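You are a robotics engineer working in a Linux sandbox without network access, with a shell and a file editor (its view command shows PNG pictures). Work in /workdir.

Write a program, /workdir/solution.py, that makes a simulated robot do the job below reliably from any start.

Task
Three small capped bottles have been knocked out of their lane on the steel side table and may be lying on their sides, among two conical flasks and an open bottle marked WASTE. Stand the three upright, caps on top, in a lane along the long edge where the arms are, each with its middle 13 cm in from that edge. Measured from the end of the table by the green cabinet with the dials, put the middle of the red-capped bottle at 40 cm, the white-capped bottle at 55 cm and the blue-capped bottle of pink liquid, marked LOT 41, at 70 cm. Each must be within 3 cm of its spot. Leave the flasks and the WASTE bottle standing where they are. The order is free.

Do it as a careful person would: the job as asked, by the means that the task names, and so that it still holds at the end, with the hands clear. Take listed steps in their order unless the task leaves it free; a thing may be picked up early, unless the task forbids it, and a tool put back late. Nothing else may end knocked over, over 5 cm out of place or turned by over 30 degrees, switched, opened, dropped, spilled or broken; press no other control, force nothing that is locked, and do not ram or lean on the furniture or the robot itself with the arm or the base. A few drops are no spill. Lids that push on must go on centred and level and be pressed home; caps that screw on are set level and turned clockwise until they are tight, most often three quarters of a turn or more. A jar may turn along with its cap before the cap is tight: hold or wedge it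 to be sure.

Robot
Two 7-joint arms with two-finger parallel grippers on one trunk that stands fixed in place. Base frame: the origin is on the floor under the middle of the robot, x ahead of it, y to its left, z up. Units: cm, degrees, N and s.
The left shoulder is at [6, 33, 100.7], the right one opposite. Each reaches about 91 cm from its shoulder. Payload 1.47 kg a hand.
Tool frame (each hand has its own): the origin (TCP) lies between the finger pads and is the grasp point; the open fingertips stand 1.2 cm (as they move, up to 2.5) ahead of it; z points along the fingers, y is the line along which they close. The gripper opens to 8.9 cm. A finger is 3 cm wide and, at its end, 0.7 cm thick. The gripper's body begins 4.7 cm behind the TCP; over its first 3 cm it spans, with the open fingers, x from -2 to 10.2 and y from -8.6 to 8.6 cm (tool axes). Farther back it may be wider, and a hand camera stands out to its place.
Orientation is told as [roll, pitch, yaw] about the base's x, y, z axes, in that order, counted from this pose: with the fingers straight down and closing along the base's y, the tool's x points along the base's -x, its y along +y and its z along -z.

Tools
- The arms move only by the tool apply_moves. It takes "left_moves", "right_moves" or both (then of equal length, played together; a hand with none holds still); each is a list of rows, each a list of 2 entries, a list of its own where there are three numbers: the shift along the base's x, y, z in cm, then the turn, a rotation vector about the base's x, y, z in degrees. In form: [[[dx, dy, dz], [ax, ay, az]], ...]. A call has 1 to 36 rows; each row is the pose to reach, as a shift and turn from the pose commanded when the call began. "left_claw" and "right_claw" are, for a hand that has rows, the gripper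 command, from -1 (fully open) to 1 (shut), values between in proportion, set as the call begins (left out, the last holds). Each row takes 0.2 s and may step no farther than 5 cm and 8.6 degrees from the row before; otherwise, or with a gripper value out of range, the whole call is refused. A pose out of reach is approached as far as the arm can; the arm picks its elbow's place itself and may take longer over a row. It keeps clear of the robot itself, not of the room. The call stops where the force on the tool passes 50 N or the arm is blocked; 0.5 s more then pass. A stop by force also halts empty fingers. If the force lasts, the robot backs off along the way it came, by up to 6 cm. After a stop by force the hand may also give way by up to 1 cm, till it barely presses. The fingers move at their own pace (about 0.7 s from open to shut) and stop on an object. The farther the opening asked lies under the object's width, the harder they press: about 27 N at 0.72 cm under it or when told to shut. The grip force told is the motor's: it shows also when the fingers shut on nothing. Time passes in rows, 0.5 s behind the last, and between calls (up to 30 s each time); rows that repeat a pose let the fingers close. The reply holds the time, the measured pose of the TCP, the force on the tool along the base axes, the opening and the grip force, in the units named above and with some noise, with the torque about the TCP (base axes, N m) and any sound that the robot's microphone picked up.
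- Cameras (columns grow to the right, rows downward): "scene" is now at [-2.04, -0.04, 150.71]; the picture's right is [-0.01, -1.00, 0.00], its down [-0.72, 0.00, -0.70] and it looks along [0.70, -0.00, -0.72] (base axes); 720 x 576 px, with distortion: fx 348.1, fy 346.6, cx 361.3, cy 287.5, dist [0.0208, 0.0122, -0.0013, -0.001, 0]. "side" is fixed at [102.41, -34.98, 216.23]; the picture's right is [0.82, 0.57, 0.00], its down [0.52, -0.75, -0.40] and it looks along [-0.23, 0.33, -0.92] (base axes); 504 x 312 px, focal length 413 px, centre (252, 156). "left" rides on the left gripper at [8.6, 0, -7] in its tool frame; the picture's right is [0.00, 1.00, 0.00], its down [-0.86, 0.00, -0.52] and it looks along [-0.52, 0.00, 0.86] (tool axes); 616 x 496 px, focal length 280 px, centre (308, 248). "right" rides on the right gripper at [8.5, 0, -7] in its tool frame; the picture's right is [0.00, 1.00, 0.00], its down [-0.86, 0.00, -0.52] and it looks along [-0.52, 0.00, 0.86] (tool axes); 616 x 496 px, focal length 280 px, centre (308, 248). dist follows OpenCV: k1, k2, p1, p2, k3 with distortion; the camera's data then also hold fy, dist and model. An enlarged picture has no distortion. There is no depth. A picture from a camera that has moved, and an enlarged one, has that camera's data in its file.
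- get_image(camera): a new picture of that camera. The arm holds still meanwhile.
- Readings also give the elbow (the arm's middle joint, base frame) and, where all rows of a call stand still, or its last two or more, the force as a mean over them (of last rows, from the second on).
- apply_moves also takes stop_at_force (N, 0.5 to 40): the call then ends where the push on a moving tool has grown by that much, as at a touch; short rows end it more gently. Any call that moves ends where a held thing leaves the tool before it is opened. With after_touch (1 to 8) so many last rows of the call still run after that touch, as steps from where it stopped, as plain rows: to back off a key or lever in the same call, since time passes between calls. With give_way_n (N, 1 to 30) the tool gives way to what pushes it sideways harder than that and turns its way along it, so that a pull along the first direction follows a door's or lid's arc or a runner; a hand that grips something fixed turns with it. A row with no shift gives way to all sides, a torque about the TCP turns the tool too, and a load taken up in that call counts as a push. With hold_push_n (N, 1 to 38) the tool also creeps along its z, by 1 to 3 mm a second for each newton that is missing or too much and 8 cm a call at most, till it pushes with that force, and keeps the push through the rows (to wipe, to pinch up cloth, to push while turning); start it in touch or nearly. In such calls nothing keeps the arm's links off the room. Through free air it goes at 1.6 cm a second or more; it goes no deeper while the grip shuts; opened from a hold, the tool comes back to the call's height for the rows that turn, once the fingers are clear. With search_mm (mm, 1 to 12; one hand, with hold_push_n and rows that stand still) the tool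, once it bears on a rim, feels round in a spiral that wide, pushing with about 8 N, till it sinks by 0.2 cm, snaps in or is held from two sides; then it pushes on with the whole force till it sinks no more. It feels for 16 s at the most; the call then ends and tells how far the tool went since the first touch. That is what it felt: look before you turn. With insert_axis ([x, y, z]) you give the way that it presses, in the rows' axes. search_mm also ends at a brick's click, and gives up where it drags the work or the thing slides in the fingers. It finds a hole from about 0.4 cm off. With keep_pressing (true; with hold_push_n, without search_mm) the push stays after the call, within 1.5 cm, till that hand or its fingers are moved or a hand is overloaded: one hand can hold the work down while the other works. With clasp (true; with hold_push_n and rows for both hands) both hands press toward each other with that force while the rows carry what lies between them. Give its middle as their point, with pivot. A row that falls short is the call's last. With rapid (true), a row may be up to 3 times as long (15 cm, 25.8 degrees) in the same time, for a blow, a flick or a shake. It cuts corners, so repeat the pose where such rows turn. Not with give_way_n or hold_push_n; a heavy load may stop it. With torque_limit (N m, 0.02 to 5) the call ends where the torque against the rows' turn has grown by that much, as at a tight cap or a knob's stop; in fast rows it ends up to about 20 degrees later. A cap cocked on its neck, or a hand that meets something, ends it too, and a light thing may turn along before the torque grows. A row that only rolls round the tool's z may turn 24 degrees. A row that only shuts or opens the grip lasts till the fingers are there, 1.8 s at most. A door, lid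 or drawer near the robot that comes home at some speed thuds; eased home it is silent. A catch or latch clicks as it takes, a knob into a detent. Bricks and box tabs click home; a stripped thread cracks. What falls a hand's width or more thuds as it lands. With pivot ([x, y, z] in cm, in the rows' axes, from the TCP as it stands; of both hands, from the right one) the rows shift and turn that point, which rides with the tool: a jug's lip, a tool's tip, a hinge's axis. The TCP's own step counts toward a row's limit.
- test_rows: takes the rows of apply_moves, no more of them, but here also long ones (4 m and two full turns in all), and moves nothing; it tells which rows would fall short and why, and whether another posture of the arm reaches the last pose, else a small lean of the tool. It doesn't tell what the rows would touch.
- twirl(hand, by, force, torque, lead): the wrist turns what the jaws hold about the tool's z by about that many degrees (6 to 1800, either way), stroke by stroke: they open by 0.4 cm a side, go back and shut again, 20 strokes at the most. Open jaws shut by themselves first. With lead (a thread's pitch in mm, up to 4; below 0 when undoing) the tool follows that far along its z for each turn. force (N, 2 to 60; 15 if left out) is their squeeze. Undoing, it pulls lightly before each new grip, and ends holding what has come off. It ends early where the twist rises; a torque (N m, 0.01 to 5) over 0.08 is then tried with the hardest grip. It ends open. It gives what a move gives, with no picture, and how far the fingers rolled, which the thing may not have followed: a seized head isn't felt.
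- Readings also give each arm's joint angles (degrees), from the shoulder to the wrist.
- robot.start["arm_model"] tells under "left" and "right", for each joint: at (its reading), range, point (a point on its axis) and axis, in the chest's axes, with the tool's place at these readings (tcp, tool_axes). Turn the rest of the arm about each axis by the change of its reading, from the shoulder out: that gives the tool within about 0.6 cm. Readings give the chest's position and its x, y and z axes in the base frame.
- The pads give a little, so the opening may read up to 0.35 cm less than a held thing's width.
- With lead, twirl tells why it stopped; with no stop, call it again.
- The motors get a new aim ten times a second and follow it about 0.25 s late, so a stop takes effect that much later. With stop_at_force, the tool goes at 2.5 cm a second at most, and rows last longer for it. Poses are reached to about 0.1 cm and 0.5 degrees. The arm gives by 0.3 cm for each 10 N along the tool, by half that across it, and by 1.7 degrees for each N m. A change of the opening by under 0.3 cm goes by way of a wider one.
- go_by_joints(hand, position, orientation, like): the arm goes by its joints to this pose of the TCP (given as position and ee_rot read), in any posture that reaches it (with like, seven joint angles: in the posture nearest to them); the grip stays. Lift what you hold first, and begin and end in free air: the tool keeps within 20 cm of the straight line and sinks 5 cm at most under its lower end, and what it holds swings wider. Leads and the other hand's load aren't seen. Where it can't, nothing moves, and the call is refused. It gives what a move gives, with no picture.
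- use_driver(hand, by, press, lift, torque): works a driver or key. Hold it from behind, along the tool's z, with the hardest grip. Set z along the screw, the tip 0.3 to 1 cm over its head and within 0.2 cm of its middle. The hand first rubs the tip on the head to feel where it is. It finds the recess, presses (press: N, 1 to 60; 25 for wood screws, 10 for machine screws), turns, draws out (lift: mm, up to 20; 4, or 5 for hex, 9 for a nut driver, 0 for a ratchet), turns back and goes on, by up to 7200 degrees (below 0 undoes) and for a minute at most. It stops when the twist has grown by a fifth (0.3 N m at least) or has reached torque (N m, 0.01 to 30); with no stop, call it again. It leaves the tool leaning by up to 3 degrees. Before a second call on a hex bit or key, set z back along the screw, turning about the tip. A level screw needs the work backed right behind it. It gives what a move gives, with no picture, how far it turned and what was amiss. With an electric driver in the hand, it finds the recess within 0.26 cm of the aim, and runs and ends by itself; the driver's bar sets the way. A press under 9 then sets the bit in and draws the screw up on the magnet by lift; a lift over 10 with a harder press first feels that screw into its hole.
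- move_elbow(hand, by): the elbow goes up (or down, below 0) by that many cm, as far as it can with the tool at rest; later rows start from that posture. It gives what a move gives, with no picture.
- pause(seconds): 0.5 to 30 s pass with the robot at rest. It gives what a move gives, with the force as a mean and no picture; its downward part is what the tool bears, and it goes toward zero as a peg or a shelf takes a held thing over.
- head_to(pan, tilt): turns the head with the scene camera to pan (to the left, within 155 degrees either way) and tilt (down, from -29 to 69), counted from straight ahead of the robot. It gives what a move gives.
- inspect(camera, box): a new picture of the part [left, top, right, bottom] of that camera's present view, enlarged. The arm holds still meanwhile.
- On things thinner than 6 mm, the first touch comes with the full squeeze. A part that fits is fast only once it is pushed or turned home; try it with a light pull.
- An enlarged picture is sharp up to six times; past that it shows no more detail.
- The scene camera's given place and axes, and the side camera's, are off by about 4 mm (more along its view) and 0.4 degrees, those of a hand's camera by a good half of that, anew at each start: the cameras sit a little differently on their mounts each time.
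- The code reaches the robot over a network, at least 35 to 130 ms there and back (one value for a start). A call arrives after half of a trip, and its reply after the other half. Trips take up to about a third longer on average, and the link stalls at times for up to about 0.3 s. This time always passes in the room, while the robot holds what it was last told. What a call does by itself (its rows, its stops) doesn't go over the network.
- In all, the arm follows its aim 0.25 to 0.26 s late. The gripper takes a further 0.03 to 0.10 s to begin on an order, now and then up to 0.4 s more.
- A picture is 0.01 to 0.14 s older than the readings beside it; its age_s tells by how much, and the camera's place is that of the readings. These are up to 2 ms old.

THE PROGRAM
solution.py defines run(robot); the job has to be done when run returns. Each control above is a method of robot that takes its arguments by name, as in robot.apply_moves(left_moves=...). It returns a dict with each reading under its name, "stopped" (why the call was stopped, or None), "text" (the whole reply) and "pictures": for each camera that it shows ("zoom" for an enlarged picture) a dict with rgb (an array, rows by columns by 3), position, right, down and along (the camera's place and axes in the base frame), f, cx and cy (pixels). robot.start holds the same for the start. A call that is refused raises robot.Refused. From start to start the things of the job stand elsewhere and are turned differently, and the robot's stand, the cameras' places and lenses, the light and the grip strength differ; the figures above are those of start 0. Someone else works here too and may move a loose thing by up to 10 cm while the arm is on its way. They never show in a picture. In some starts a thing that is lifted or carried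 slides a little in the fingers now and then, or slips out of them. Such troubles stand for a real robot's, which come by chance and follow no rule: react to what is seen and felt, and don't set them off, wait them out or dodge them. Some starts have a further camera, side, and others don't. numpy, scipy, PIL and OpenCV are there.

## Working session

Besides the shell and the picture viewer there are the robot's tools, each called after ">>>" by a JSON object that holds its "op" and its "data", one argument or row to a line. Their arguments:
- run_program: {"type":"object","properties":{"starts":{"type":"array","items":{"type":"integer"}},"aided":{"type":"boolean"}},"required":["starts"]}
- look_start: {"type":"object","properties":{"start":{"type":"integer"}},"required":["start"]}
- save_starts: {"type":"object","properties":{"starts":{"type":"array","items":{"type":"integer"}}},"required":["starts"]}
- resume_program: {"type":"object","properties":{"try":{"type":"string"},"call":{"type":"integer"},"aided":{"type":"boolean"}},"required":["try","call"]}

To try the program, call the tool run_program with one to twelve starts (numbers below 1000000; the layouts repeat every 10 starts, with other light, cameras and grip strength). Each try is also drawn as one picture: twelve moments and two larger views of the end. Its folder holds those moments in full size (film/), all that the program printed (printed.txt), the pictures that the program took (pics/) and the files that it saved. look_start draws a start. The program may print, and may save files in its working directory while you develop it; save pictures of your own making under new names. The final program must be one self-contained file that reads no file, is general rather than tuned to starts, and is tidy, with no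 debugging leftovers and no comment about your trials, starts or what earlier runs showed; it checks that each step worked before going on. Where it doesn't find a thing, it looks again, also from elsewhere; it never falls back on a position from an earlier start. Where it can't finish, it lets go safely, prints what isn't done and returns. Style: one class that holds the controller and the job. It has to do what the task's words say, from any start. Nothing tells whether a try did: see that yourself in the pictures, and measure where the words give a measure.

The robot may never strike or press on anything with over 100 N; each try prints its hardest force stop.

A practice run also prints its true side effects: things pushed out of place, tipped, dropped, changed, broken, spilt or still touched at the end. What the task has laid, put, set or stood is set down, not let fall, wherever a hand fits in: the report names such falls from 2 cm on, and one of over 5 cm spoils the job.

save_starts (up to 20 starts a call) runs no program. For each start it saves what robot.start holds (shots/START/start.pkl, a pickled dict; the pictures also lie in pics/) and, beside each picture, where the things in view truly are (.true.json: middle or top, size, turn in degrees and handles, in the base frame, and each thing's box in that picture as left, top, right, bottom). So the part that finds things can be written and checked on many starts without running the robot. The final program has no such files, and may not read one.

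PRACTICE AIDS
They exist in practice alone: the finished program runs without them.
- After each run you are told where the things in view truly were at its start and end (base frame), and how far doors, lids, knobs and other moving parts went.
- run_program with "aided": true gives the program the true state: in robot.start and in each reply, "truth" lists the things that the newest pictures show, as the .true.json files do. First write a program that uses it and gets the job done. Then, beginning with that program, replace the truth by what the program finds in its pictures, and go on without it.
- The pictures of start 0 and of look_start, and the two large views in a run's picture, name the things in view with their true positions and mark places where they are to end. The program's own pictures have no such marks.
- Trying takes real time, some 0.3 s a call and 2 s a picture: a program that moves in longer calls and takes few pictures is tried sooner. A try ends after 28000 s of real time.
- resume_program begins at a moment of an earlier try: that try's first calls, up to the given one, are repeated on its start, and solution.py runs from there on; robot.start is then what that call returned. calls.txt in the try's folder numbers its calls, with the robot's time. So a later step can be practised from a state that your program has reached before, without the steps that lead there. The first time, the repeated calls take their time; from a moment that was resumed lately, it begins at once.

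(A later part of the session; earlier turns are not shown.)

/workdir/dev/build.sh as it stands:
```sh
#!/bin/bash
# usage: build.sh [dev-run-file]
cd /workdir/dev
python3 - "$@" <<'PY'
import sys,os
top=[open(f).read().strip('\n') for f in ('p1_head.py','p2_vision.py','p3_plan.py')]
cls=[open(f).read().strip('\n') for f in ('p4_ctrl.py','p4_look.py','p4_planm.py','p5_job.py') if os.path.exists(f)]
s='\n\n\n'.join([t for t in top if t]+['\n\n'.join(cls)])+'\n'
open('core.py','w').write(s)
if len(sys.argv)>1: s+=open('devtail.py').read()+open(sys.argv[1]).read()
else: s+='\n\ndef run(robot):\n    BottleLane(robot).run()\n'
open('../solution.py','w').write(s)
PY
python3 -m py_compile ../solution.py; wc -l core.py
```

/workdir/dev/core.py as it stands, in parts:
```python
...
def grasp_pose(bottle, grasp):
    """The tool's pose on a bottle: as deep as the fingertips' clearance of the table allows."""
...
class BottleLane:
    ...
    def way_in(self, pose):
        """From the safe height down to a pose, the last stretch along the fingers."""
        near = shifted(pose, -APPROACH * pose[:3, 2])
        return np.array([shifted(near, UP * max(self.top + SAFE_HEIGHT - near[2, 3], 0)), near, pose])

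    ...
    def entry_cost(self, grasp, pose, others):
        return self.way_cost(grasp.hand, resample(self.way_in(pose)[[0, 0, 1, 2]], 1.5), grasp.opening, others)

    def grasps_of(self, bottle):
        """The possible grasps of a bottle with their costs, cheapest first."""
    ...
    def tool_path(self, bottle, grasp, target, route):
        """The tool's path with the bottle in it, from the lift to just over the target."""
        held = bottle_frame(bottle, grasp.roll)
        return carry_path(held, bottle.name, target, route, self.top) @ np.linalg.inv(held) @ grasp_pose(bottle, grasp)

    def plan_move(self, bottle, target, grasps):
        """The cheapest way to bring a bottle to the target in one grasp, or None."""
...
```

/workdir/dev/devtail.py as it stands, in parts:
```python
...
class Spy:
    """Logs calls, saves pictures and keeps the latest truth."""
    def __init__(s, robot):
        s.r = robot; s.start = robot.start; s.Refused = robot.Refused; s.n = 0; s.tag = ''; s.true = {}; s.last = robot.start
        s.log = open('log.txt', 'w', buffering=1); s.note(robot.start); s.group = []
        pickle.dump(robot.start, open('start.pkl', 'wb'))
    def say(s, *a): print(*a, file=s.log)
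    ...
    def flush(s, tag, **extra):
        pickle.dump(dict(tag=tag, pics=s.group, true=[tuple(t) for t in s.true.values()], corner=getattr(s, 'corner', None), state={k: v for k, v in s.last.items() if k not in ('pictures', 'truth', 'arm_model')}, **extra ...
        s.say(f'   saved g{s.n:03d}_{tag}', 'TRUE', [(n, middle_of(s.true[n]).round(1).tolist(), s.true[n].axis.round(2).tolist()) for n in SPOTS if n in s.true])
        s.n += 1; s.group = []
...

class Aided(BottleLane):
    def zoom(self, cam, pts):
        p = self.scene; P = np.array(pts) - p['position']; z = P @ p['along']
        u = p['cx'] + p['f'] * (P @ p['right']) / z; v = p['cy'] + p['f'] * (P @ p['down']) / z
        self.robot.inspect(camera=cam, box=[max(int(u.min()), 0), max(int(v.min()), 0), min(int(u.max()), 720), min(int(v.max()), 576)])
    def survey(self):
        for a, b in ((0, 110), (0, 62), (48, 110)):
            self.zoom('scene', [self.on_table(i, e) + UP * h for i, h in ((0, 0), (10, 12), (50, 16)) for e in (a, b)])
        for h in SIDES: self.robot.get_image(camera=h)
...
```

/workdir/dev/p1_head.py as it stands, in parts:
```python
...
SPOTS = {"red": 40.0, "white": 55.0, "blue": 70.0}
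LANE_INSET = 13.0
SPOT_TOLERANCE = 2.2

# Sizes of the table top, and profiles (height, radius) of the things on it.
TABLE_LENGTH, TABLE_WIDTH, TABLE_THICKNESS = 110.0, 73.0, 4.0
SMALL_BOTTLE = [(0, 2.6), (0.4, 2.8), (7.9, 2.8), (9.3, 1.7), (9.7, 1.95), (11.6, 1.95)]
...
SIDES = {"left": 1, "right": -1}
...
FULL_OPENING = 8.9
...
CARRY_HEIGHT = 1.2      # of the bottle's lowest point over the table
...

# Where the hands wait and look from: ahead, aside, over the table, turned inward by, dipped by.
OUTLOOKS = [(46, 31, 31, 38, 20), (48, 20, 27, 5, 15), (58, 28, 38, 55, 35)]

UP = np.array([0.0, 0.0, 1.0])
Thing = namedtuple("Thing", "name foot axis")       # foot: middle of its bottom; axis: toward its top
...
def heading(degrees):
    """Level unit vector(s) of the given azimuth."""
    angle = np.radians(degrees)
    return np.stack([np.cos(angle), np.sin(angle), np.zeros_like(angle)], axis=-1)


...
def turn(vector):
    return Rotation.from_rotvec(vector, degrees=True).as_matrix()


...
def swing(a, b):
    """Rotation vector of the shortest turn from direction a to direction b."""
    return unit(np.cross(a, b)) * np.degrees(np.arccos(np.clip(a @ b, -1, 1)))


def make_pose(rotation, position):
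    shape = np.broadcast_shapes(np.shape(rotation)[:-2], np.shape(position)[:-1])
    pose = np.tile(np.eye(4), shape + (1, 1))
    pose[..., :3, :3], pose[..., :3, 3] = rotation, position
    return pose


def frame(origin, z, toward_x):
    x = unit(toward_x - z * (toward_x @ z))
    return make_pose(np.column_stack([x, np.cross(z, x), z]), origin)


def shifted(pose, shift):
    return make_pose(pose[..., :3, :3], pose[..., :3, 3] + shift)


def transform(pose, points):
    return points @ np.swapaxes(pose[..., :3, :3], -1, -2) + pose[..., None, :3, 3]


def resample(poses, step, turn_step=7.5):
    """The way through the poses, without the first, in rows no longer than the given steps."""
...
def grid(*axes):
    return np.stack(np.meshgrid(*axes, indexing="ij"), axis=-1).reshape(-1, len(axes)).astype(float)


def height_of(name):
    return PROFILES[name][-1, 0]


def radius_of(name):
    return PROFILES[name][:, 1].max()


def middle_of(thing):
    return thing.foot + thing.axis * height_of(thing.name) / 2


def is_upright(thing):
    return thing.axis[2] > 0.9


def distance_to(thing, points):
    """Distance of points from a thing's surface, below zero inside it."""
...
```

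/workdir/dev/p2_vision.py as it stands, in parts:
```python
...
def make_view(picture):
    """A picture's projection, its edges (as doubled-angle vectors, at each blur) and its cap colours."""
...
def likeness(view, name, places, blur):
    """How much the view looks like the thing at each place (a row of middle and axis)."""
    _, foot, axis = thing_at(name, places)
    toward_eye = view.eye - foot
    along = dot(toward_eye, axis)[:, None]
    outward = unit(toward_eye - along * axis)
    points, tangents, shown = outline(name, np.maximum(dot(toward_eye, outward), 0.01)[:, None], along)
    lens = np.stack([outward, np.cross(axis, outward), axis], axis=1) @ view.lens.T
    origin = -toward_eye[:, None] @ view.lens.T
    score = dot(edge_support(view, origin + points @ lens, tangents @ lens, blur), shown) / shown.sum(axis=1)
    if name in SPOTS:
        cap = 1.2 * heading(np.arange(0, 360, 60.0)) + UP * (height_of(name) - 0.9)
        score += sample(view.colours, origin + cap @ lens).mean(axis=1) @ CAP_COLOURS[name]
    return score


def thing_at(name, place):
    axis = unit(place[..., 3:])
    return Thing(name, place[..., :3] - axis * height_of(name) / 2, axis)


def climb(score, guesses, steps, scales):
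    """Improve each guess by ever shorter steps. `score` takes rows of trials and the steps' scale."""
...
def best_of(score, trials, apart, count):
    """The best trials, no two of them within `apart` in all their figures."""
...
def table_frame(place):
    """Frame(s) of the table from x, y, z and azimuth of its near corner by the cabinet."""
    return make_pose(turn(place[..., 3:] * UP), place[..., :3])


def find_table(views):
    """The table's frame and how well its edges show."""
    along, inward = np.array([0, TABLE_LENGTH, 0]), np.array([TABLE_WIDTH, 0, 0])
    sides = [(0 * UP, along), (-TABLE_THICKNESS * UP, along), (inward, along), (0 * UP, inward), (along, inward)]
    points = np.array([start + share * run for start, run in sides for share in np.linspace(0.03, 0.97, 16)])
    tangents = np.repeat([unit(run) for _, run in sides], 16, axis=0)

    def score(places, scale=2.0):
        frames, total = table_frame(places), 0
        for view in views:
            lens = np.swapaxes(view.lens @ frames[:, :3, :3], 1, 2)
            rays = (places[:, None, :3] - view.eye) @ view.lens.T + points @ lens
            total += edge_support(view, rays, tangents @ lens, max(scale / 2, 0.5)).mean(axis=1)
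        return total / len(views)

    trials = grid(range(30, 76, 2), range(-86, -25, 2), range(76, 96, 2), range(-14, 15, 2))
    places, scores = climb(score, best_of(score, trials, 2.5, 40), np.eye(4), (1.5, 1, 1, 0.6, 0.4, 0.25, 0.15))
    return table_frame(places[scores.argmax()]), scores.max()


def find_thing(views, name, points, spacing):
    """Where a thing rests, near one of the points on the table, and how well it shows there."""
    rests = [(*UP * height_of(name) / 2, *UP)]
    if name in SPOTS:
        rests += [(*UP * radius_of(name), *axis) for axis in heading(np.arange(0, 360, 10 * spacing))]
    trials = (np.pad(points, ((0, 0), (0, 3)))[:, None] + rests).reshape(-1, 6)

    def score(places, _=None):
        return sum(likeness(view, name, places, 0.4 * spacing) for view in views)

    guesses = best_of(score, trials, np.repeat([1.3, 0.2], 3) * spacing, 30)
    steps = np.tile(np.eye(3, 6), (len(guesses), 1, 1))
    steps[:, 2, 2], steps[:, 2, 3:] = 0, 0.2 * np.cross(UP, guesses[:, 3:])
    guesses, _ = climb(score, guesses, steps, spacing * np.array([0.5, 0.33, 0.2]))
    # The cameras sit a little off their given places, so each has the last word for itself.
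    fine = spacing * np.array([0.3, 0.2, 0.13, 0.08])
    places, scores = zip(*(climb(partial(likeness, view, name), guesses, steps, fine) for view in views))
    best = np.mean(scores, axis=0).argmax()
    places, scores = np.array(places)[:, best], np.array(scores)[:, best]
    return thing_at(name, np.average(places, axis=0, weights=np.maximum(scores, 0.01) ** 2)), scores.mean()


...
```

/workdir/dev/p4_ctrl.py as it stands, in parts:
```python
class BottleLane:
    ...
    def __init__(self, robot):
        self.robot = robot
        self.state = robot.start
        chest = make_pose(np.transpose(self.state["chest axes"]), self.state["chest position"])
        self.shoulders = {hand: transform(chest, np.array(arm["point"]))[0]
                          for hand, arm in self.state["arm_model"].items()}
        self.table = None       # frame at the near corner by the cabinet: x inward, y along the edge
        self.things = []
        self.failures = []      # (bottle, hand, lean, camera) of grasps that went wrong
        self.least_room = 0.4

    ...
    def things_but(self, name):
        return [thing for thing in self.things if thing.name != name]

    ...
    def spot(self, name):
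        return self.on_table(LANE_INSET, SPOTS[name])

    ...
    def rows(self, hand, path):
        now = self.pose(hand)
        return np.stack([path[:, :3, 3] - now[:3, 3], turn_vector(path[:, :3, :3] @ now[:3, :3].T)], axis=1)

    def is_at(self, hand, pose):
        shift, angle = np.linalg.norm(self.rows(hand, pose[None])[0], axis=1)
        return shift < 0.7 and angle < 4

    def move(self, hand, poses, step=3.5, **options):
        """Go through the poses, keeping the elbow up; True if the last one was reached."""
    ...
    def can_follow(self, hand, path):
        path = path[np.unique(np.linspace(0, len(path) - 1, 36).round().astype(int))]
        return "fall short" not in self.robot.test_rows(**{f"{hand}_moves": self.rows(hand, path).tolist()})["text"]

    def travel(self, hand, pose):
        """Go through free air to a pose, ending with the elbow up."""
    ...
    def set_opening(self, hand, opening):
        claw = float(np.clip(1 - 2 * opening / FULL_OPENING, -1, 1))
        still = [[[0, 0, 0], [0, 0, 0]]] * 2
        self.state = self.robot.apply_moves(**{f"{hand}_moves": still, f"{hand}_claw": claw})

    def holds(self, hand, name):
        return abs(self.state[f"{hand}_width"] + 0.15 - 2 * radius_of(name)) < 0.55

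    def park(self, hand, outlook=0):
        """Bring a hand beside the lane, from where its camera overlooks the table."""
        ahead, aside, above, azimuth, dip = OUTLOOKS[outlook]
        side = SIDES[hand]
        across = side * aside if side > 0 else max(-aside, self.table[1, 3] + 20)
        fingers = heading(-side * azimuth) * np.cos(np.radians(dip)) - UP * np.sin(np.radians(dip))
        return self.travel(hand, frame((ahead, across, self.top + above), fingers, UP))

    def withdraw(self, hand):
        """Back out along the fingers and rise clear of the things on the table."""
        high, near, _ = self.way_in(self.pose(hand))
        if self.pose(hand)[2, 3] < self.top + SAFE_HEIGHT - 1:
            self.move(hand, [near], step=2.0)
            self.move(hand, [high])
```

View /tmp/a.png

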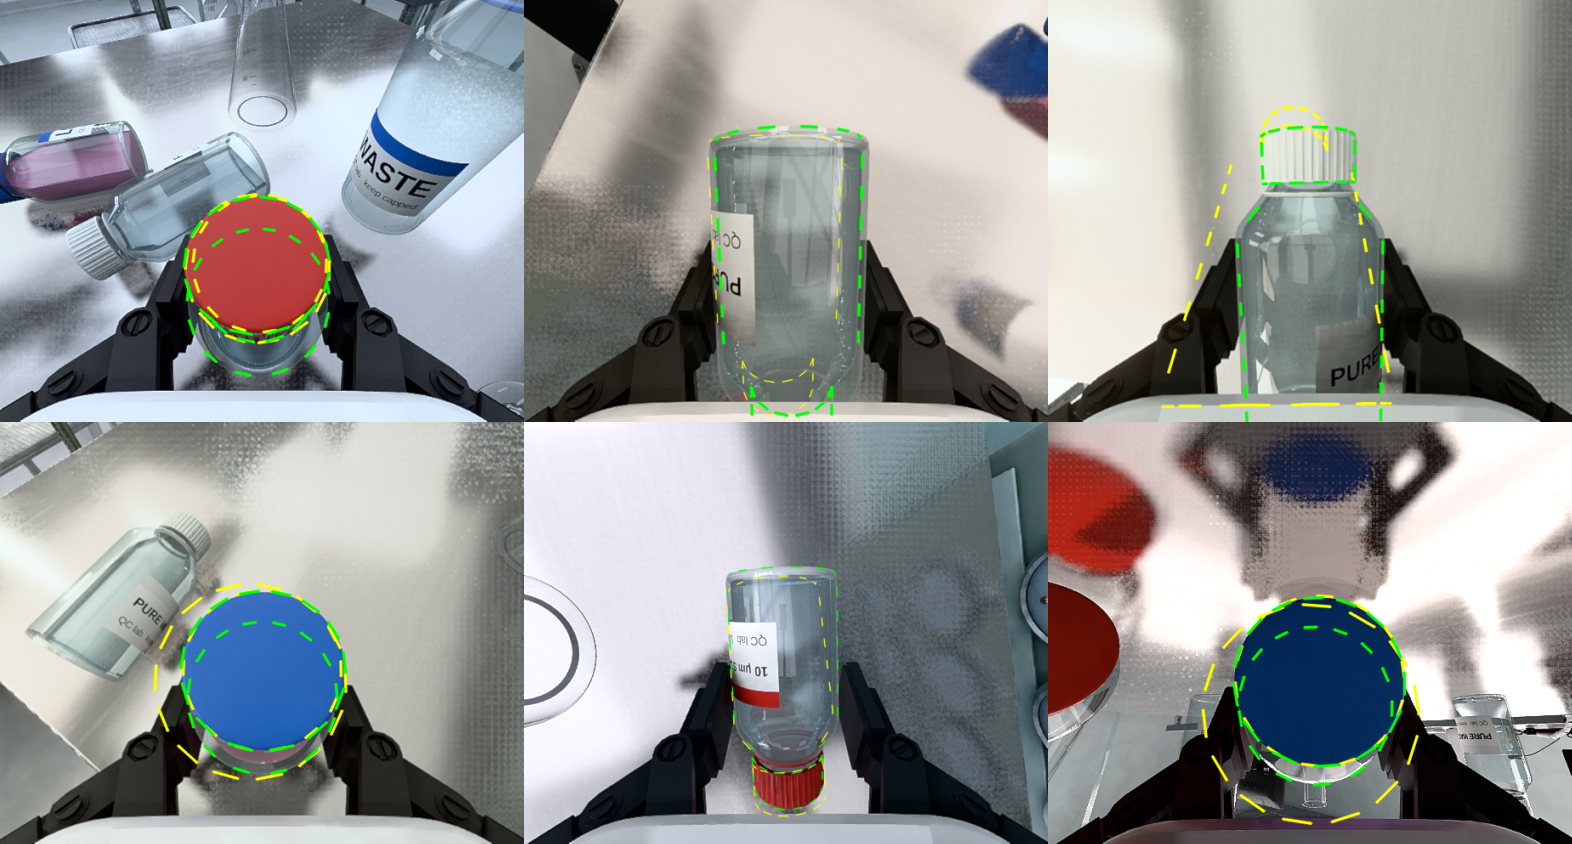

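```bash
cd /workdir/dev && python3 - <<'E'
s=open('p2_vision.py').read()
a=s.index('def find_thing')
s=s[:a]+'''def best_match(views, name, trials, spacing, pivot):
    """The best of the trial places, improved by level shifts and by turns about `pivot`, and its score."""
    def score(places, _=None):
        return sum(likeness(view, name, places, 0.4 * spacing) for view in views)

    guesses = best_of(score, trials, np.repeat([1.3, 0.2], 3) * spacing, 30)
    steps = np.tile(np.eye(3, 6), (len(guesses), 1, 1))
    steps[:, 2, 2], steps[:, 2, 3:] = 0, 0.2 * np.cross(pivot, guesses[:, 3:])
    guesses, _ = climb(score, guesses, steps, spacing * np.array([0.5, 0.33, 0.2]))
    # The cameras sit a little off their given places, so each view gets a fit of its own.
    fine = spacing * np.array([0.3, 0.2, 0.13, 0.08])
    places, scores = zip(*(climb(partial(likeness, view, name), guesses, steps, fine) for view in views))
    best = np.mean(scores, axis=0).argmax()
    places, scores = np.array(places)[:, best], np.array(scores)[:, best]
    return thing_at(name, np.average(places, axis=0, weights=np.maximum(scores, 0.01) ** 2)), scores.mean()


def find_resting(views, name, points, spacing):
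    """Where a thing stands or lies, over one of the points on the table, and how well it shows there."""
    rests = [(*UP * height_of(name) / 2, *UP)]
    if name in SPOTS:
        rests += [(*UP * radius_of(name), *axis) for axis in heading(np.arange(0, 360, 10 * spacing))]
    trials = np.pad(points, ((0, 0), (0, 3)))[:, None] + rests
    return best_match(views, name, trials.reshape(-1, 6), spacing, UP)


def find_held(views, bottle, tool):
    """Where a bottle is that may have slid and swung between the pads, and how well it shows there."""
    closing, grip = tool[:3, 1], tool[:3, 3]
    slides = grid(np.arange(-3, 3.1, 0.25), np.arange(-2, 2.1, 0.5), np.arange(-40, 41, 5))
    swings = turn(slides[:, 2:] * closing)
    shifts = slides[:, :2] @ [bottle.axis, np.cross(closing, bottle.axis)]
    trials = np.hstack([grip + swings @ (middle_of(bottle) - grip) + shifts, swings @ bottle.axis])
    return best_match(views, bottle.name, trials, 1.0, closing)
'''
s=s.replace("shown) / shown.sum(axis=1)","shown) / (shown.sum(axis=1) + 1)")
s=s.replace("    return table_frame(places[scores.argmax()]), scores.max()","    return shifted(table_frame(places[scores.argmax()]), TABLE_BEVEL * UP), scores.max()")
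open('p2_vision.py','w').write(s)

s=open('p1_head.py').read()
s=s.replace("TABLE_LENGTH, TABLE_WIDTH, TABLE_THICKNESS = 110.0, 73.0, 4.0","TABLE_LENGTH, TABLE_WIDTH, TABLE_THICKNESS, TABLE_BEVEL = 110.0, 73.0, 4.0, 0.25")
s=s.replace("BLURS = ",'''CLEAR_SCORES = {"table": 0.22, "red": 0.48, "blue": 0.48, "white": 0.26, "waste": 0.24, "flask": 0.17}
BLURS = ''')
s=s.replace('SPOT_TOLERANCE = 2.2\n','SPOT_TOLERANCE = 2.2\nON_TABLE = ["red", "blue", "waste", "white", "flask", "flask"]      # the most distinct first\nMOST_MOVES = 20\n')
s=s.replace('''# Where the hands wait and look from: ahead, aside, over the table, turned inward by, dipped by.
OUTLOOKS = [(46, 31, 31, 38, 20), (48, 20, 27, 5, 15), (58, 28, 38, 55, 35)]''','''# Where the hands wait and look from (ahead, aside, over the shoulder, turned inward by, dipped by),
# and the head's pan and tilt.
OUTLOOKS = [(46, 31, 15, 38, 20, 0, 42), (56, 31, 22, 58, 35, -10, 42), (44, 27, 11, 15, 15, 10, 38)]''')
open('p1_head.py','w').write(s)

s=open('p4_ctrl.py').read()
a=s.index('    def park'); b=s.index('    def withdraw')
s=s[:a]+'''    def take_outlook(self, outlook):
        """Bring the hands beside the lane, where their cameras and the head's overlook the table."""
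        ahead, aside, above, azimuth, dip, pan, tilt = outlook
        for hand, side in SIDES.items():
            fingers = heading(-side * azimuth) * np.cos(np.radians(dip)) - UP * np.sin(np.radians(dip))
            pose = frame((ahead, side * aside, self.shoulders[hand][2] + above), fingers, UP)
            if not self.is_at(hand, pose):
                self.travel(hand, pose)
        if outlook != self.outlook:
            self.state = self.robot.head_to(pan=pan, tilt=tilt)
            self.outlook, self.head = outlook, self.view("scene")

'''+s[b:]
s=s.replace("        self.things = []\n","        self.outlook = self.head = None\n        self.things = []\n")
open('p4_ctrl.py','w').write(s)
E
cat > p4_look.py <<'E'
    # ------------------------------------------------------------ looking

    def view(self, camera):
        return make_view(self.robot.get_image(camera=camera)["pictures"][camera])

    def views_of(self, points):
        """Views from the head, enlarged to the part that holds the points, and from both hands."""
        rays = (points - self.head.eye) @ self.head.lens.T
        pixels = np.clip(rays[:, :2] / rays[:, 2:], 0, self.head.colours.shape[1::-1]).astype(int)
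        box = pixels.min(axis=0).tolist() + pixels.max(axis=0).tolist()
        return [make_view(self.robot.inspect(camera="scene", box=box)["pictures"]["zoom"]), *map(self.view, SIDES)]

    def table_points(self, spacing, things):
        """A grid of points on the table top that the things leave free."""
        points = transform(self.table, grid(np.arange(3, TABLE_WIDTH - 2, spacing),
                                            np.arange(3, TABLE_LENGTH - 2, spacing), [0]))
        for thing in things:
            points = points[distance_to(thing, points + 3 * UP) > 1.2]
        return points

    def locate_table(self):
        views = [make_view(self.robot.start["pictures"][camera]) for camera in ("scene", *SIDES)]
        for outlook in OUTLOOKS:
            self.take_outlook(outlook)
            views += [self.head, *map(self.view, SIDES)]
            table, score = find_table(views)
            if score > CLEAR_SCORES["table"]:
                self.table = table
                return True
        return False

    def survey(self):
        """Find everything on the table afresh, adding views from other outlooks till all of it shows."""
        views = []
        for outlook, demand in zip(OUTLOOKS, (1, 0.9, 0.75)):
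            self.take_outlook(outlook)
            views += self.views_of(self.table_points(4, []))
            self.things = []
            for name in ON_TABLE:
                thing, score = find_resting(views, name, self.table_points(1.5, self.things), 1.5)
                if score > demand * CLEAR_SCORES[name]:
                    self.things.append(thing)
            if len(self.things) == len(ON_TABLE):
                return

    def look_closely(self, hand, bottle):
        """With the hand before a bottle, note what was moved meanwhile; the bottle, if it is still there."""
        views = self.views_of(self.table_points(4, []))
        for index, thing in enumerate(self.things):
            points = self.table_points(1.5, self.things[:index] + self.things[index + 1:])
            points = points[level_distance(points, middle_of(thing)) < 12]
            seen, score = find_resting(views, thing.name, points, 1.5)
            if score > 0.8 * CLEAR_SCORES[thing.name] and not is_near(seen, thing):
                self.things[index] = seen
        around = grid(*[np.arange(-6, 6.1, 0.75)] * 2, [self.top]) + middle_of(bottle) * (1, 1, 0)
        seen, score = find_resting([self.view(hand)], bottle.name, around, 0.75)
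        return seen if score > 0.9 * CLEAR_SCORES[bottle.name] and is_near(seen, bottle) else None

    def look_in_hand(self, hand, expected):
        """The held bottle as the cameras show it, or as expected where they don't show it clearly."""
        views = self.views_of(middle_of(expected) + grid(*[(-12, 12)] * 3))
        seen, score = find_held(views, expected, self.pose(hand))
        return seen if score > 0.8 * CLEAR_SCORES[expected.name] else expected
E
cat >> p1_head.py <<'E'


def level_distance(a, b):
    return np.linalg.norm((a - b)[..., :2], axis=-1)


def is_near(a, b):
    return level_distance(middle_of(a), middle_of(b)) < 1.8 and a.axis @ b.axis > 0.98
E
cat > p5_job.py <<'E'
    # ------------------------------------------------------------ the job

    def is_done(self, name):
        bottle = self.bottle(name)
        return bool(bottle) and is_upright(bottle) and level_distance(bottle.foot, self.spot(name)) < SPOT_TOLERANCE

    def target_of(self, name):
        """The bottle on its spot, or as little beside it as the things around allow."""
        shifts = grid(*[np.arange(-1.2, 1.3, 0.6)] * 2, [0])
        room = np.full(len(shifts), radius_of(name) + 2)
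        for thing in self.things_but(name):
            room = np.minimum(room, distance_to(thing, self.spot(name) + shifts + 2 * UP))
        return Thing(name, self.spot(name) + shifts[np.argmax(room - 0.3 * np.linalg.norm(shifts, axis=1))], UP)

    def best_order(self, names, known):
        """Cost of bringing these bottles to their spots in the best order, and the first move of it."""
        if names and names not in known:
            before, known[names] = self.things, (STUCK_COST * len(names), None)
            for name in names:
                plan = self.plan_move(self.bottle(name), self.target_of(name), self.grasps_of(self.bottle(name)))
                if plan:
                    self.things = self.things_but(name) + [plan.target]
                    cost = plan.cost + self.best_order(tuple(other for other in names if other != name), known)[0]
                    self.things = before
                    if cost < known[names][0]:
                        known[names] = cost, plan
        return known.get(names, (0, None))

    def next_move(self):
        names = tuple(name for name in SPOTS if self.bottle(name) and not self.is_done(name))
        return self.best_order(names, {})[1]

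    def pick_up(self, plan):
        """Grip the bottle. Returns the tool's path to the target, or None if the bottle isn't in the hand."""
        grasp, hand, bottle = plan.grasp, plan.grasp.hand, self.bottle(plan.target.name)
        high, near, _ = self.way_in(grasp_pose(bottle, grasp))
        if not (self.travel(hand, high) and self.move(hand, [near])):
            return None
        bottle = self.look_closely(hand, bottle)
        if bottle is None or np.isinf(self.entry_cost(grasp, grasp_pose(bottle, grasp), self.things_but(bottle.name))):
            return None
        plan = self.plan_move(bottle, plan.target, [(0, grasp)])
        if plan is None:
            return None
        way = resample(self.way_in(grasp_pose(bottle, grasp))[[1, 1, 2]], 2.0)
        path = self.tool_path(bottle, grasp, plan.target, plan.route)
        if not self.can_follow(hand, np.concatenate([way, path])):
            return None
        self.set_opening(hand, grasp.opening)
        if not self.move(hand, way, stop_at_force=8):
            return None
        self.set_opening(hand, 0)
        return path if self.holds(hand, bottle.name) else None

    def deliver(self, hand, path, target):
        """Carry the bottle to the target, make up for any slide in the fingers and set it down."""
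        arrived = self.move(hand, path)
        if not self.holds(hand, target.name):
            return False
        if arrived:
            over = target._replace(foot=target.foot + CARRY_HEIGHT * UP)
            seen = self.look_in_hand(hand, over)
            rotation = turn(swing(seen.axis, over.axis))
            self.move(hand, [make_pose(rotation, over.foot - rotation @ seen.foot) @ self.pose(hand)])
        else:
            gone = np.linalg.norm(self.rows(hand, path), axis=2).sum(axis=1).argmin()
            self.move(hand, path[gone::-1])
        self.move(hand, [shifted(self.pose(hand), -3.3 * UP)], step=0.3, stop_at_force=4)
        return arrived

    def let_go(self, hand, opening):
        self.set_opening(hand, opening)
        self.withdraw(hand)
        self.set_opening(hand, FULL_OPENING)

    def carry_out(self, plan):
        hand = plan.grasp.hand
        path = self.pick_up(plan)
        if path is None or not self.deliver(hand, path, plan.target):
            self.failures.append((plan.target.name, *plan.grasp[:3]))
        self.let_go(hand, plan.grasp.opening)

    def run(self):
        if not self.locate_table():
            print("Not done: the table wasn't found.")
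            return
        self.survey()
        for _ in range(MOST_MOVES):
            plan = self.next_move()
            if plan is None:
                break
            self.carry_out(plan)
            self.survey()
        for name in SPOTS:
            if not self.is_done(name):
                print(f"Not done: the {name}-capped bottle isn't standing on its spot.")
E
sed -i 's/^WANTED_ROOM = .*/&\nSTUCK_COST = 100.0      # of a bottle that no single move brings to its spot/' p1_head.py
python3 - <<'E'
s=open('/workdir/dev/p4_ctrl.py').read()
s=s.replace('''        claw = float(np.clip(1 - 2 * opening / FULL_OPENING, -1, 1))
        still = [[[0, 0, 0], [0, 0, 0]]] * 2
        self.state = self.robot.apply_moves(**{f"{hand}_moves": still, f"{hand}_claw": claw})
''','''        if abs(self.state[f"{hand}_width"] - opening) > 0.2:
            claw = float(np.clip(1 - 2 * opening / FULL_OPENING, -1, 1))
            still = [[[0, 0, 0], [0, 0, 0]]] * 2
            self.state = self.robot.apply_moves(**{f"{hand}_moves": still, f"{hand}_claw": claw})
''')
open('/workdir/dev/p4_ctrl.py','w').write(s)
s=open('/workdir/dev/devtail.py').read()
s=s[:s.index('class Aided')]+'''def fmt(t): return f"{t.name}{middle_of(t).round(1).tolist()}" + ('^' if t.axis[2] > .9999 else str(t.axis.round(2).tolist()))

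SCORES = []
_best_match = best_match
def best_match(*a):
    r = _best_match(*a); SCORES.append(r); return r

class Logged(BottleLane):
    def report(self, tag, **extra):
        self.robot.say(' SEEN', tag, '; '.join(f'{fmt(t)} {s:.2f}' for t, s in SCORES))
        self.robot.flush(tag, table=self.table, seen=[(tuple(t), s) for t, s in SCORES], things=[tuple(t) for t in self.things], **extra); SCORES.clear()
    def locate_table(self):
        r = super().locate_table(); self.robot.say('TABLE', r and (self.table[:3, 3].round(2), np.degrees(self.table[1, 0]).round(2))); self.report('table'); return r
    def survey(self):
        super().survey(); self.report('survey')
    def look_closely(self, hand, bottle):
        old = list(self.things); r = super().look_closely(hand, bottle); self.report('near', name=bottle.name, hand=hand)
        for a, b in zip(old, self.things):
            if a is not b: self.robot.say('EVENT moved', fmt(a), fmt(b))
        if r is None: self.robot.say('EVENT gone', fmt(bottle))
        return r
    def look_in_hand(self, hand, expected):
        r = super().look_in_hand(hand, expected); self.report('held', name=expected.name, hand=hand, expected=tuple(expected))
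        d, a = middle_of(r) - middle_of(expected), np.linalg.norm(swing(r.axis, expected.axis))
        self.robot.say('EVENT slid' if np.linalg.norm(d) > .9 or a > 4 else ' hold', d.round(2), a.round(1)); return r
    def carry_out(self, plan):
        self.robot.say('PLAN', fmt(plan.target), round(plan.cost, 1), tuple(plan.grasp), [np.round(x, 1).tolist() for x in plan.route])
        n = len(self.failures); super().carry_out(plan)
        if len(self.failures) > n: self.robot.say('EVENT failure', self.failures[-1])

def seed_of(robot): return int(abs(sum(robot.start['left_position']) * 100 + robot.start['right_position'][0] * 7700))
'''
s=s.replace("s.say(f'   saved g{s.n:03d}_{tag}', 'TRUE', [(n, middle_of(s.true[n]).round(1).tolist(), s.true[n].axis.round(2).tolist()) for n in SPOTS if n in s.true])","s.say(f'   saved g{s.n:03d}_{tag}', *[fmt(s.true[n]) for n in SPOTS if n in s.true])")
open('/workdir/dev/devtail.py','w').write(s)
open('/workdir/dev/run_logged.py','w').write('\ndef run(robot):\n    Logged(Spy(robot)).run()\n')
E
./build.sh run_logged.py; df -h /workdir | tail -1; du -sh /workdir/runs
```

```text
824 core.py
/dev/vda        252G  2.6G   79G   4% /
841M	/workdir/runs
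```

>>> {"op": "run_program", "data": {
  "starts": [100,103]
}}

```text
start 100: the program crashed; ended at 6 s after 6 calls; force stops 0; side effects: none; picture: runs/009_start100/film.png
truly, at the start (base frame, cm): pure water bottle middle [62.9, -1.6, 88.1], turned 91.0 degrees; side table top top [85.0, 0.0, 85.0], turned 180.0 degrees; sample bottle middle [66.4, 16.5, 87.8], turned 90.0 degrees; standard bottle middle [63.1, -17.6, 87.8], turned 90.0 degrees
truly, at the end (base frame, cm): pure water bottle middle [62.9, -1.6, 88.1], turned 91.0 degrees; side table top top [85.0, 0.0, 85.0], turned 180.0 degrees; sample bottle middle [66.4, 16.5, 87.8], turned 90.0 degrees; standard bottle middle [63.1, -17.6, 87.8], turned 90.0 degrees; bottle cap middle [58.1, -17.6, 87.8], turned 90.0 degrees; bottle cap middle [61.4, 16.5, 87.8], turned 90.0 degrees; conical flask middle [72.9, -17.0, 92.2], turned 180.0 degrees; bottle cap middle [57.1, -1.6, 88.1], turned 91.0 degrees; conical flask middle [76.2, 17.0, 92.2], turned 180.0 degrees
Traceback (most recent call last):
  File "solution.py", line 913, in run
    Logged(Spy(robot)).run()
    ~~~~~~~~~~~~~~~~~~~~~~^^
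  File "solution.py", line 812, in run
    if not self.locate_table():
           ~~~~~~~~~~~~~~~~~^^
  File "solution.py", line 892, in locate_table
    r = super().locate_table(); self.robot.say('TABLE', r and (self.table[:3, 3].round(2), np.degrees(self.table[1, 0]).round(2))); self.report('table'); return r
                                                                                                                                    ~~~~~~~~~~~^^^^^^^^^
  File "solution.py", line 890, in report
    self.robot.flush(tag, table=self.table, seen=[(tuple(t), s) for t, s in SCORES], things=[tuple(t) for t in self.things], **extra); SCORES.clear()
    ~~~~~~~~~~~~~~~~^^^^^^^^^^^^^^^^^^^^^^^^^^^^^^^^^^^^^^^^^^^^^^^^^^^^^^^^^^^^^^^^^^^^^^^^^^^^^^^^^^^^^^^^^^^^^^^^^^^^^^^^^^^^^^^^^
  File "solution.py", line 860, in flush
    pickle.dump(dict(tag=tag, pics=s.group, true=[tuple(t) for t in s.true.values()], corner=getattr(s, 'corner', None), state={k: v for k, v in s.last.items() if k not in ('pictures', 'truth', 'arm_model')}, **extra), open(f'g{s.n:03d}_{tag}.pkl', 'wb'))
    ~~~~~~~~~~~^^^^^^^^^^^^^^^^^^^^^^^^^^^^^^^^^^^^^^^^^^^^^^^^^^^^^^^^^^^^^^^^^^^^^^^^^^^^^^^^^^^^^^^^^^^^^^^^^^^^^^^^^^^^^^^^^^^^^^^^^^^^^^^^^^^^^^^^^^^^^^^^^^^^^^^^^^^^^^^^^^^^^^^^^^^^^^^^^^^^^^^^^^^^^^^^^^^^^^^^^^^^^^^^^^^^^^^^^^^^^^^^^^^^^^^^^^^^^^^^
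AttributeError: Can't get local object 'Spy.__getattr__.<locals>.call'

start 103: the program crashed; ended at 6 s after 6 calls; force stops 0; side effects: none; picture: runs/009_start103/film.png
truly, at the start (base frame, cm): pure water bottle middle [66.9, -1.2, 88.1], turned 91.0 degrees; side table top top [85.0, 0.0, 85.0], turned 180.0 degrees; sample bottle middle [70.3, 16.6, 87.8], turned 90.0 degrees; standard bottle middle [67.1, -17.6, 87.8], turned 90.0 degrees; bottle cap middle [61.1, -1.3, 88.1], turned 91.0 degrees; bottle cap middle [65.3, 16.6, 87.8], turned 90.0 degrees
truly, at the end (base frame, cm): pure water bottle middle [66.9, -1.2, 88.1], turned 91.0 degrees; side table top top [85.0, 0.0, 85.0], turned 180.0 degrees; sample bottle middle [70.3, 16.6, 87.8], turned 90.0 degrees; standard bottle middle [67.1, -17.6, 87.8], turned 90.0 degrees; bottle cap middle [62.1, -17.6, 87.8], turned 90.0 degrees; bottle cap middle [65.3, 16.6, 87.8], turned 90.0 degrees; conical flask middle [76.9, -17.0, 92.2], turned 180.0 degrees; bottle cap middle [61.1, -1.3, 88.1], turned 91.0 degrees
Traceback (most recent call last):
  File "solution.py", line 913, in run
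    Logged(Spy(robot)).run()
    ~~~~~~~~~~~~~~~~~~~~~~^^
  File "solution.py", line 812, in run
    if not self.locate_table():
           ~~~~~~~~~~~~~~~~~^^
  File "solution.py", line 892, in locate_table
    r = super().locate_table(); self.robot.say('TABLE', r and (self.table[:3, 3].round(2), np.degrees(self.table[1, 0]).round(2))); self.report('table'); return r
                                                                                                                                    ~~~~~~~~~~~^^^^^^^^^
  File "solution.py", line 890, in report
    self.robot.flush(tag, table=self.table, seen=[(tuple(t), s) for t, s in SCORES], things=[tuple(t) for t in self.things], **extra); SCORES.clear()
    ~~~~~~~~~~~~~~~~^^^^^^^^^^^^^^^^^^^^^^^^^^^^^^^^^^^^^^^^^^^^^^^^^^^^^^^^^^^^^^^^^^^^^^^^^^^^^^^^^^^^^^^^^^^^^^^^^^^^^^^^^^^^^^^^^
  File "solution.py", line 860, in flush
    pickle.dump(dict(tag=tag, pics=s.group, true=[tuple(t) for t in s.true.values()], corner=getattr(s, 'corner', None), state={k: v for k, v in s.last.items() if k not in ('pictures', 'truth', 'arm_model')}, **extra), open(f'g{s.n:03d}_{tag}.pkl', 'wb'))
    ~~~~~~~~~~~^^^^^^^^^^^^^^^^^^^^^^^^^^^^^^^^^^^^^^^^^^^^^^^^^^^^^^^^^^^^^^^^^^^^^^^^^^^^^^^^^^^^^^^^^^^^^^^^^^^^^^^^^^^^^^^^^^^^^^^^^^^^^^^^^^^^^^^^^^^^^^^^^^^^^^^^^^^^^^^^^^^^^^^^^^^^^^^^^^^^^^^^^^^^^^^^^^^^^^^^^^^^^^^^^^^^^^^^^^^^^^^^^^^^^^^^^^^^^^^^
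AttributeError: Can't get local object 'Spy.__getattr__.<locals>.call'
```

```bash
cd /workdir/dev && sed -i "s/s.n = 0; s.tag = ''/s.n = 0; s.corner = None; s.tag = ''/" devtail.py && ./build.sh run_logged.py
```

```text
824 core.py
```

>>> {"op": "run_program", "data": {
  "starts": [100,103]
}}

```text
start 100: the program ran to its end; ended at 122 s after 78 calls; force stops 0; side effects: none; picture: runs/010_start100/film.png
truly, at the start (base frame, cm): pure water bottle middle [62.9, -1.6, 88.1], turned 91.0 degrees; side table top top [85.0, 0.0, 85.0], turned 180.0 degrees; sample bottle middle [66.4, 16.5, 87.8], turned 90.0 degrees; standard bottle middle [63.1, -17.6, 87.8], turned 90.0 degrees
truly, at the end (base frame, cm): pure water bottle middle [60.0, -1.4, 91.4], turned 16.0 degrees; side table top top [85.0, 0.0, 85.0], turned 180.0 degrees; sample bottle middle [59.6, 12.7, 90.6], turned -108.0 degrees; standard bottle middle [59.7, -16.5, 90.6], turned 76.0 degrees; bottle cap middle [59.7, -16.5, 95.7], turned 76.0 degrees; bottle cap middle [59.6, 12.7, 95.7], turned -108.0 degrees; bottle cap middle [60.0, -1.4, 97.2], turned 16.0 degrees; conical flask middle [72.9, -17.0, 92.2], turned 180.0 degrees; conical flask middle [76.2, 17.0, 92.2], turned 180.0 degrees

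start 103: the program ran to its end; ended at 116 s after 78 calls; force stops 0; side effects: none; picture: runs/010_start103/film.png
truly, at the start (base frame, cm): pure water bottle middle [66.9, -1.2, 88.1], turned 91.0 degrees; side table top top [85.0, 0.0, 85.0], turned 180.0 degrees; sample bottle middle [70.3, 16.6, 87.8], turned 90.0 degrees; standard bottle middle [67.1, -17.6, 87.8], turned 90.0 degrees; bottle cap middle [61.1, -1.3, 88.1], turned 91.0 degrees; bottle cap middle [65.3, 16.6, 87.8], turned 90.0 degrees
truly, at the end (base frame, cm): pure water bottle middle [60.1, -0.9, 91.4], turned -123.0 degrees; side table top top [85.0, 0.0, 85.0], turned 180.0 degrees; sample bottle middle [60.2, 13.9, 90.6], turned -115.0 degrees; standard bottle middle [60.1, -15.9, 90.6], turned 76.0 degrees; bottle cap middle [60.1, -15.9, 95.7], turned 76.0 degrees; bottle cap middle [60.2, 13.9, 95.7], turned -115.0 degrees; bottle cap middle [60.1, -0.9, 97.2], turned -123.0 degrees; conical flask middle [76.9, -17.0, 92.2], turned 180.0 degrees
```

```bash
cd /workdir && cat runs/010_start100/log.txt | cut -c1-330; grep -h "TABLE\|PLAN\|hold\|EVENT" runs/010_start103/log.txt; ls runs/010_start100; cat runs/010_start100/printed.txt
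```

```text
  2.5 go_by l [46.0, 31.0, 115.7] w 8.86 Fz 0.0 J [-18, -44, -2, 148, 74, 55, -93] E [-10, 28, 125]
  4.7 go_by r [46.0, -31.1, 115.7] w 8.89 Fz 1.4 J [-18, -45, -1, 148, 74, 54, -93] E [-10, -28, 125]
  5.9 head_ r [46.0, -31.0, 115.7] w 8.89 Fz 0.1 J [-18, -45, -1, 148, 74, 54, -93] E [-10, -28, 125]
TABLE (array([ 46.6, -57.5,  84.7]), np.float64(-0.2))
 SEEN table 
   saved g000_table
 SEEN survey red[62.8, -17.9, 87.5][-1.0, -0.06, 0.0] 0.63; blue[66.3, 15.9, 87.5][-1.0, 0.01, 0.0] 0.64; waste[78.7, -0.7, 92.9]^ 0.41; white[62.6, -2.1, 87.8][-1.0, -0.01, 0.0] 0.36; flask[72.9, -17.5, 92.0]^ 0.31; flask[76.3, 16.5, 92.0]^ 0.28
   saved g001_survey
PLAN blue[59.8, 12.5, 90.5]^ 2.1 ('left', 25, 1, -5, 8.9) [90.0, [66.3, 15.9, 0.0], [59.8, 12.4, 0.0], 1.2]
  26.1 go_by l [62.0, 15.1, 109.7] w 8.86 Fz -0.8 J [19, 4, 3, 98, -16, 56, -153] E [13, 30, 129]
  27.4 apply l [61.9, 15.2, 97.2] w 8.86 Fz -0.1 J [18, 8, 2, 114, -22, 38, -146] E [15, 30, 129]
 SEEN near red[62.8, -18.0, 87.5][-1.0, -0.0, 0.0] 0.44; blue[66.4, 16.2, 87.5][-1.0, -0.01, 0.0] 0.56; waste[78.7, -0.6, 92.9]^ 0.32; white[62.9, -2.0, 87.8][-1.0, -0.01, 0.0] 0.26; flask[72.0, -17.6, 92.0]^ 0.21; flask[76.5, 16.7, 92.0]^ 0.17; blue[66.2, 16.5, 87.5][-1.0, 0.01, 0.0] 0.66
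   saved g002_near
  test_rows every row is in reach
  33.5 apply l [66.0, 16.5, 88.2] w 8.86 Fz 0.3 J [21, 22, -4, 111, -23, 26, -145] E [21, 28, 126]
  35.4 apply l [66.0, 16.4, 88.1] w 5.48 Fz 0.8 J [21, 22, -4, 112, -23, 25, -145] E [21, 28, 126]
  38.0 apply l [63.3, 14.6, 92.7] w 5.48 Fz -1.6 J [10, 44, 2, 60, 14, 92, -126] E [30, 29, 118]
  40.4 apply l [59.9, 13.2, 91.8] w 5.44 Fz -2.0 J [-10, 30, 11, 102, 63, 74, -129] E [25, 35, 123]
 SEEN held blue[60.1, 12.5, 90.5]^ 0.59
   saved g003_held
EVENT slid [ 0.27  0.08 -1.2 ] 0.7
  41.7 apply l [59.6, 13.2, 93.0] w 5.44 Fz -3.2 J [-10, 28, 11, 103, 62, 75, -128] E [24, 35, 124]
  44.0 apply l [59.6, 13.0, 91.1] w 5.44 Fz -0.6 J [-10, 30, 11, 103, 63, 73, -130] E [26, 35, 123] !! TOUCH
  45.3 apply l [59.6, 13.0, 91.1] w 8.87 Fz 0.0 J [-10, 30, 11, 103, 63, 73, -130] E [26, 35, 123]
  47.1 apply l [60.2, 21.9, 95.4] w 8.87 Fz 0.0 J [-17, 29, 8, 97, 57, 85, -128] E [24, 38, 124]
  48.6 apply l [60.6, 22.1, 109.7] w 8.87 Fz 0.0 J [-19, 22, 8, 86, 58, 95, -113] E [21, 37, 126]
  50.7 go_by l [46.0, 31.0, 115.7] w 8.87 Fz 0.2 J [-18, -44, -1, 148, 74, 55, -93] E [-10, 28, 125]
 SEEN survey red[62.8, -17.9, 87.5][-1.0, -0.04, 0.0] 0.63; blue[59.6, 12.3, 90.5]^ 0.74; waste[78.7, -0.7, 92.9]^ 0.41; white[62.5, -2.2, 87.8][-1.0, -0.01, 0.0] 0.35; flask[76.2, 16.5, 92.0]^ 0.37; flask[72.9, -17.5, 92.0]^ 0.32
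   saved g004_survey
PLAN white[59.8, -2.5, 91.3]^ 1.1 ('right', 25, 1, 0, 8.9) [-120.0, [62.4, -2.2, 0.0], [59.8, -2.6, 0.0], 1.2]
  62.0 go_by r [58.3, -2.2, 109.7] w 8.89 Fz -0.3 J [28, 9, 8, 93, -18, 59, -139] E [14, -28, 129]
  63.3 apply r [58.4, -2.2, 97.3] w 8.89 Fz 0.3 J [33, 13, 1, 108, -21, 40, -132] E [15, -27, 128]
 SEEN near red[62.7, -17.9, 87.5][-1.0, -0.02, 0.0] 0.59; blue[59.1, 12.1, 90.5]^ 0.61; waste[79.3, -0.7, 92.9]^ 0.24; white[63.0, -1.8, 87.8][-1.0, -0.02, 0.0] 0.29; flask[75.6, 16.2, 92.0]^ 0.35; flask[73.0, -17.5, 92.0]^ 0.18; white[63.2, -1.4, 87.8][-1.0, -0.02, 0.0] 0.39
   saved g005_near
  test_rows every row is in reach
  69.7 apply r [63.1, -1.4, 88.0] w 8.89 Fz -0.6 J [31, 28, 0, 102, -24, 30, -131] E [21, -24, 124]
  71.0 apply r [63.1, -1.4, 88.0] w 5.96 Fz -0.2 J [31, 28, 0, 102, -24, 30, -131] E [22, -24, 124]
  73.8 apply r [61.6, -2.2, 92.7] w 5.95 Fz -4.2 J [20, 38, 4, 71, 17, 75, -105] E [27, -25, 120]
  76.5 apply r [59.8, -2.8, 92.4] w 5.95 Fz -3.1 J [5, 17, 18, 120, 109, 34, -136] E [19, -30, 128]
 SEEN held white[59.6, -3.7, 91.8]^ 0.23
   saved g006_held
EVENT slid [-0.15 -1.16 -0.71] 0.1
  77.9 apply r [59.8, -1.6, 93.1] w 5.95 Fz -3.5 J [6, 17, 18, 119, 109, 32, -135] E [19, -30, 127]
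  80.0 apply r [59.9, -1.6, 91.6] w 5.95 Fz -3.0 J [6, 19, 18, 119, 111, 33, -138] E [20, -30, 127] !! TOUCH
  81.4 apply r [59.9, -1.6, 91.6] w 8.87 Fz 0.7 J [6, 19, 18, 119, 111, 33, -138] E [20, -30, 127]
  83.1 apply r [55.5, -9.5, 95.9] w 8.87 Fz 1.4 J [0, 2, 14, 134, 102, 42, -130] E [12, -32, 130]
  84.5 apply r [55.6, -9.8, 109.9] w 8.87 Fz -0.6 J [-1, -11, 13, 128, 83, 45, -103] E [5, -32, 131]
  85.9 go_by r [45.9, -31.1, 115.8] w 8.87 Fz -0.5 J [-18, -45, -1, 149, 74, 54, -93] E [-10, -28, 125]
 SEEN survey red[62.8, -17.8, 87.5][-1.0, -0.06, 0.0] 0.63; blue[59.5, 12.2, 90.5]^ 0.74; waste[78.8, -0.6, 92.9]^ 0.40; white[59.9, -1.9, 91.3]^ 0.38; flask[76.2, 16.5, 92.0]^ 0.35; flask[73.0, -17.5, 92.0]^ 0.32
   saved g007_survey
PLAN red[59.7, -17.5, 90.5]^ 4.8 ('right', 25, 1, 5, 8.9) [-90.0, [56.8, -17.8, 0.0], [56.8, -17.8, 0.0], 1.2]
  94.7 go_by r [58.4, -17.2, 109.7] w 8.87 Fz 0.2 J [20, -4, 1, 108, -14, 54, -157] E [9, -32, 130]
  96.2 apply r [58.5, -17.2, 97.2] w 8.87 Fz 0.1 J [18, 1, 1, 123, -20, 34, -150] E [12, -31, 130]
 SEEN near red[62.9, -17.8, 87.5][-1.0, -0.06, 0.0] 0.60; blue[59.0, 12.0, 90.5]^ 0.49; waste[78.5, -1.0, 92.9]^ 0.32; white[59.7, -2.1, 91.3]^ 0.30; flask[75.5, 16.0, 92.0]^ 0.31; flask[73.4, -17.6, 92.0]^ 0.17; red[63.5, -17.4, 87.5][-1.0, -0.01, 0.0] 0.67
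   saved g008_near
  test_rows every row is in reach
  102.8 apply r [63.4, -17.4, 88.2] w 8.87 Fz 0.5 J [18, 17, -1, 118, -27, 24, -142] E [19, -29, 127]
  104.7 apply r [63.4, -17.4, 88.2] w 5.46 Fz -0.7 J [18, 17, -1, 118, -27, 24, -142] E [19, -29, 127]
  107.7 apply r [57.8, -17.6, 92.4] w 5.46 Fz -2.0 J [13, 26, -1, 88, 10, 80, -133] E [23, -29, 125]
  110.4 apply r [59.9, -18.1, 91.8] w 5.46 Fz -2.7 J [-9, 30, 3, 100, 62, 81, -131] E [25, -36, 123]
 SEEN held red[59.8, -18.8, 91.3][0.0, -0.02, 1.0] 0.59
   saved g009_held
EVENT slid [ 0.09 -1.27 -0.4 ] 1.1
  111.7 apply r [59.8, -16.9, 92.2] w 5.46 Fz -2.0 J [-8, 29, 4, 101, 62, 79, -130] E [25, -35, 124]
  114.0 apply r [59.8, -16.9, 90.4] w 5.46 Fz 0.0 J [-8, 31, 4, 101, 62, 78, -132] E [25, -35, 123] !! TOUCH
  115.3 apply r [59.8, -16.9, 90.4] w 8.87 Fz -0.3 J [-8, 31, 4, 101, 62, 78, -132] E [25, -35, 123]
  118.1 apply r [60.4, -25.8, 94.7] w 8.87 Fz -0.3 J [-15, 31, 1, 94, 57, 90, -129] E [25, -38, 123]
  119.7 apply r [60.6, -25.9, 110.0] w 8.87 Fz 0.2 J [-17, 23, 2, 82, 58, 101, -114] E [22, -38, 126]
  121.7 go_by r [46.0, -31.0, 115.7] w 8.87 Fz 0.8 J [-18, -45, -1, 149, 75, 54, -93] E [-10, -28, 125]
 SEEN survey red[59.6, -16.9, 90.5]^ 0.72; blue[59.6, 12.3, 90.5]^ 0.74; waste[78.7, -0.6, 92.9]^ 0.41; white[60.0, -1.9, 91.3]^ 0.38; flask[76.2, 16.5, 92.0]^ 0.37; flask[72.9, -17.5, 92.0]^ 0.34
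   saved g010_survey
TABLE (array([ 47.  , -55.6 ,  85.05]), np.float64(0.0))
PLAN white[60.0, -0.6, 91.6]^ 1.3 ('left', 25, 1, 0, 8.9) [90.0, [60.6, -0.9, 0.0], [60.0, -0.6, 0.0], 1.2]
 hold [-0.05  0.29 -0.25] 0.4
PLAN red[60.0, -15.6, 90.8]^ 3.1 ('right', 25, 1, 5, 8.9) [-90.0, [66.8, -17.1, 0.0], [60.0, -15.6, 0.0], 1.2]
 hold [-0.09  0.38 -0.06] 0.9
PLAN blue[60.0, 14.4, 90.8]^ 2.7 ('left', 25, 1, 0, 8.9) [75.0, [70.2, 17.1, 0.0], [60.0, 14.4, 0.0], 1.2]
 hold [-0.17  0.34 -0.25] 0.5
calls.txt
film
film.png
g000_table.pkl
g001_survey.pkl
g002_near.pkl
g003_held.pkl
g004_survey.pkl
g005_near.pkl
g006_held.pkl
g007_survey.pkl
g008_near.pkl
g009_held.pkl
g010_survey.pkl
log.txt
pics
printed.txt
solution.py
start.pkl
```

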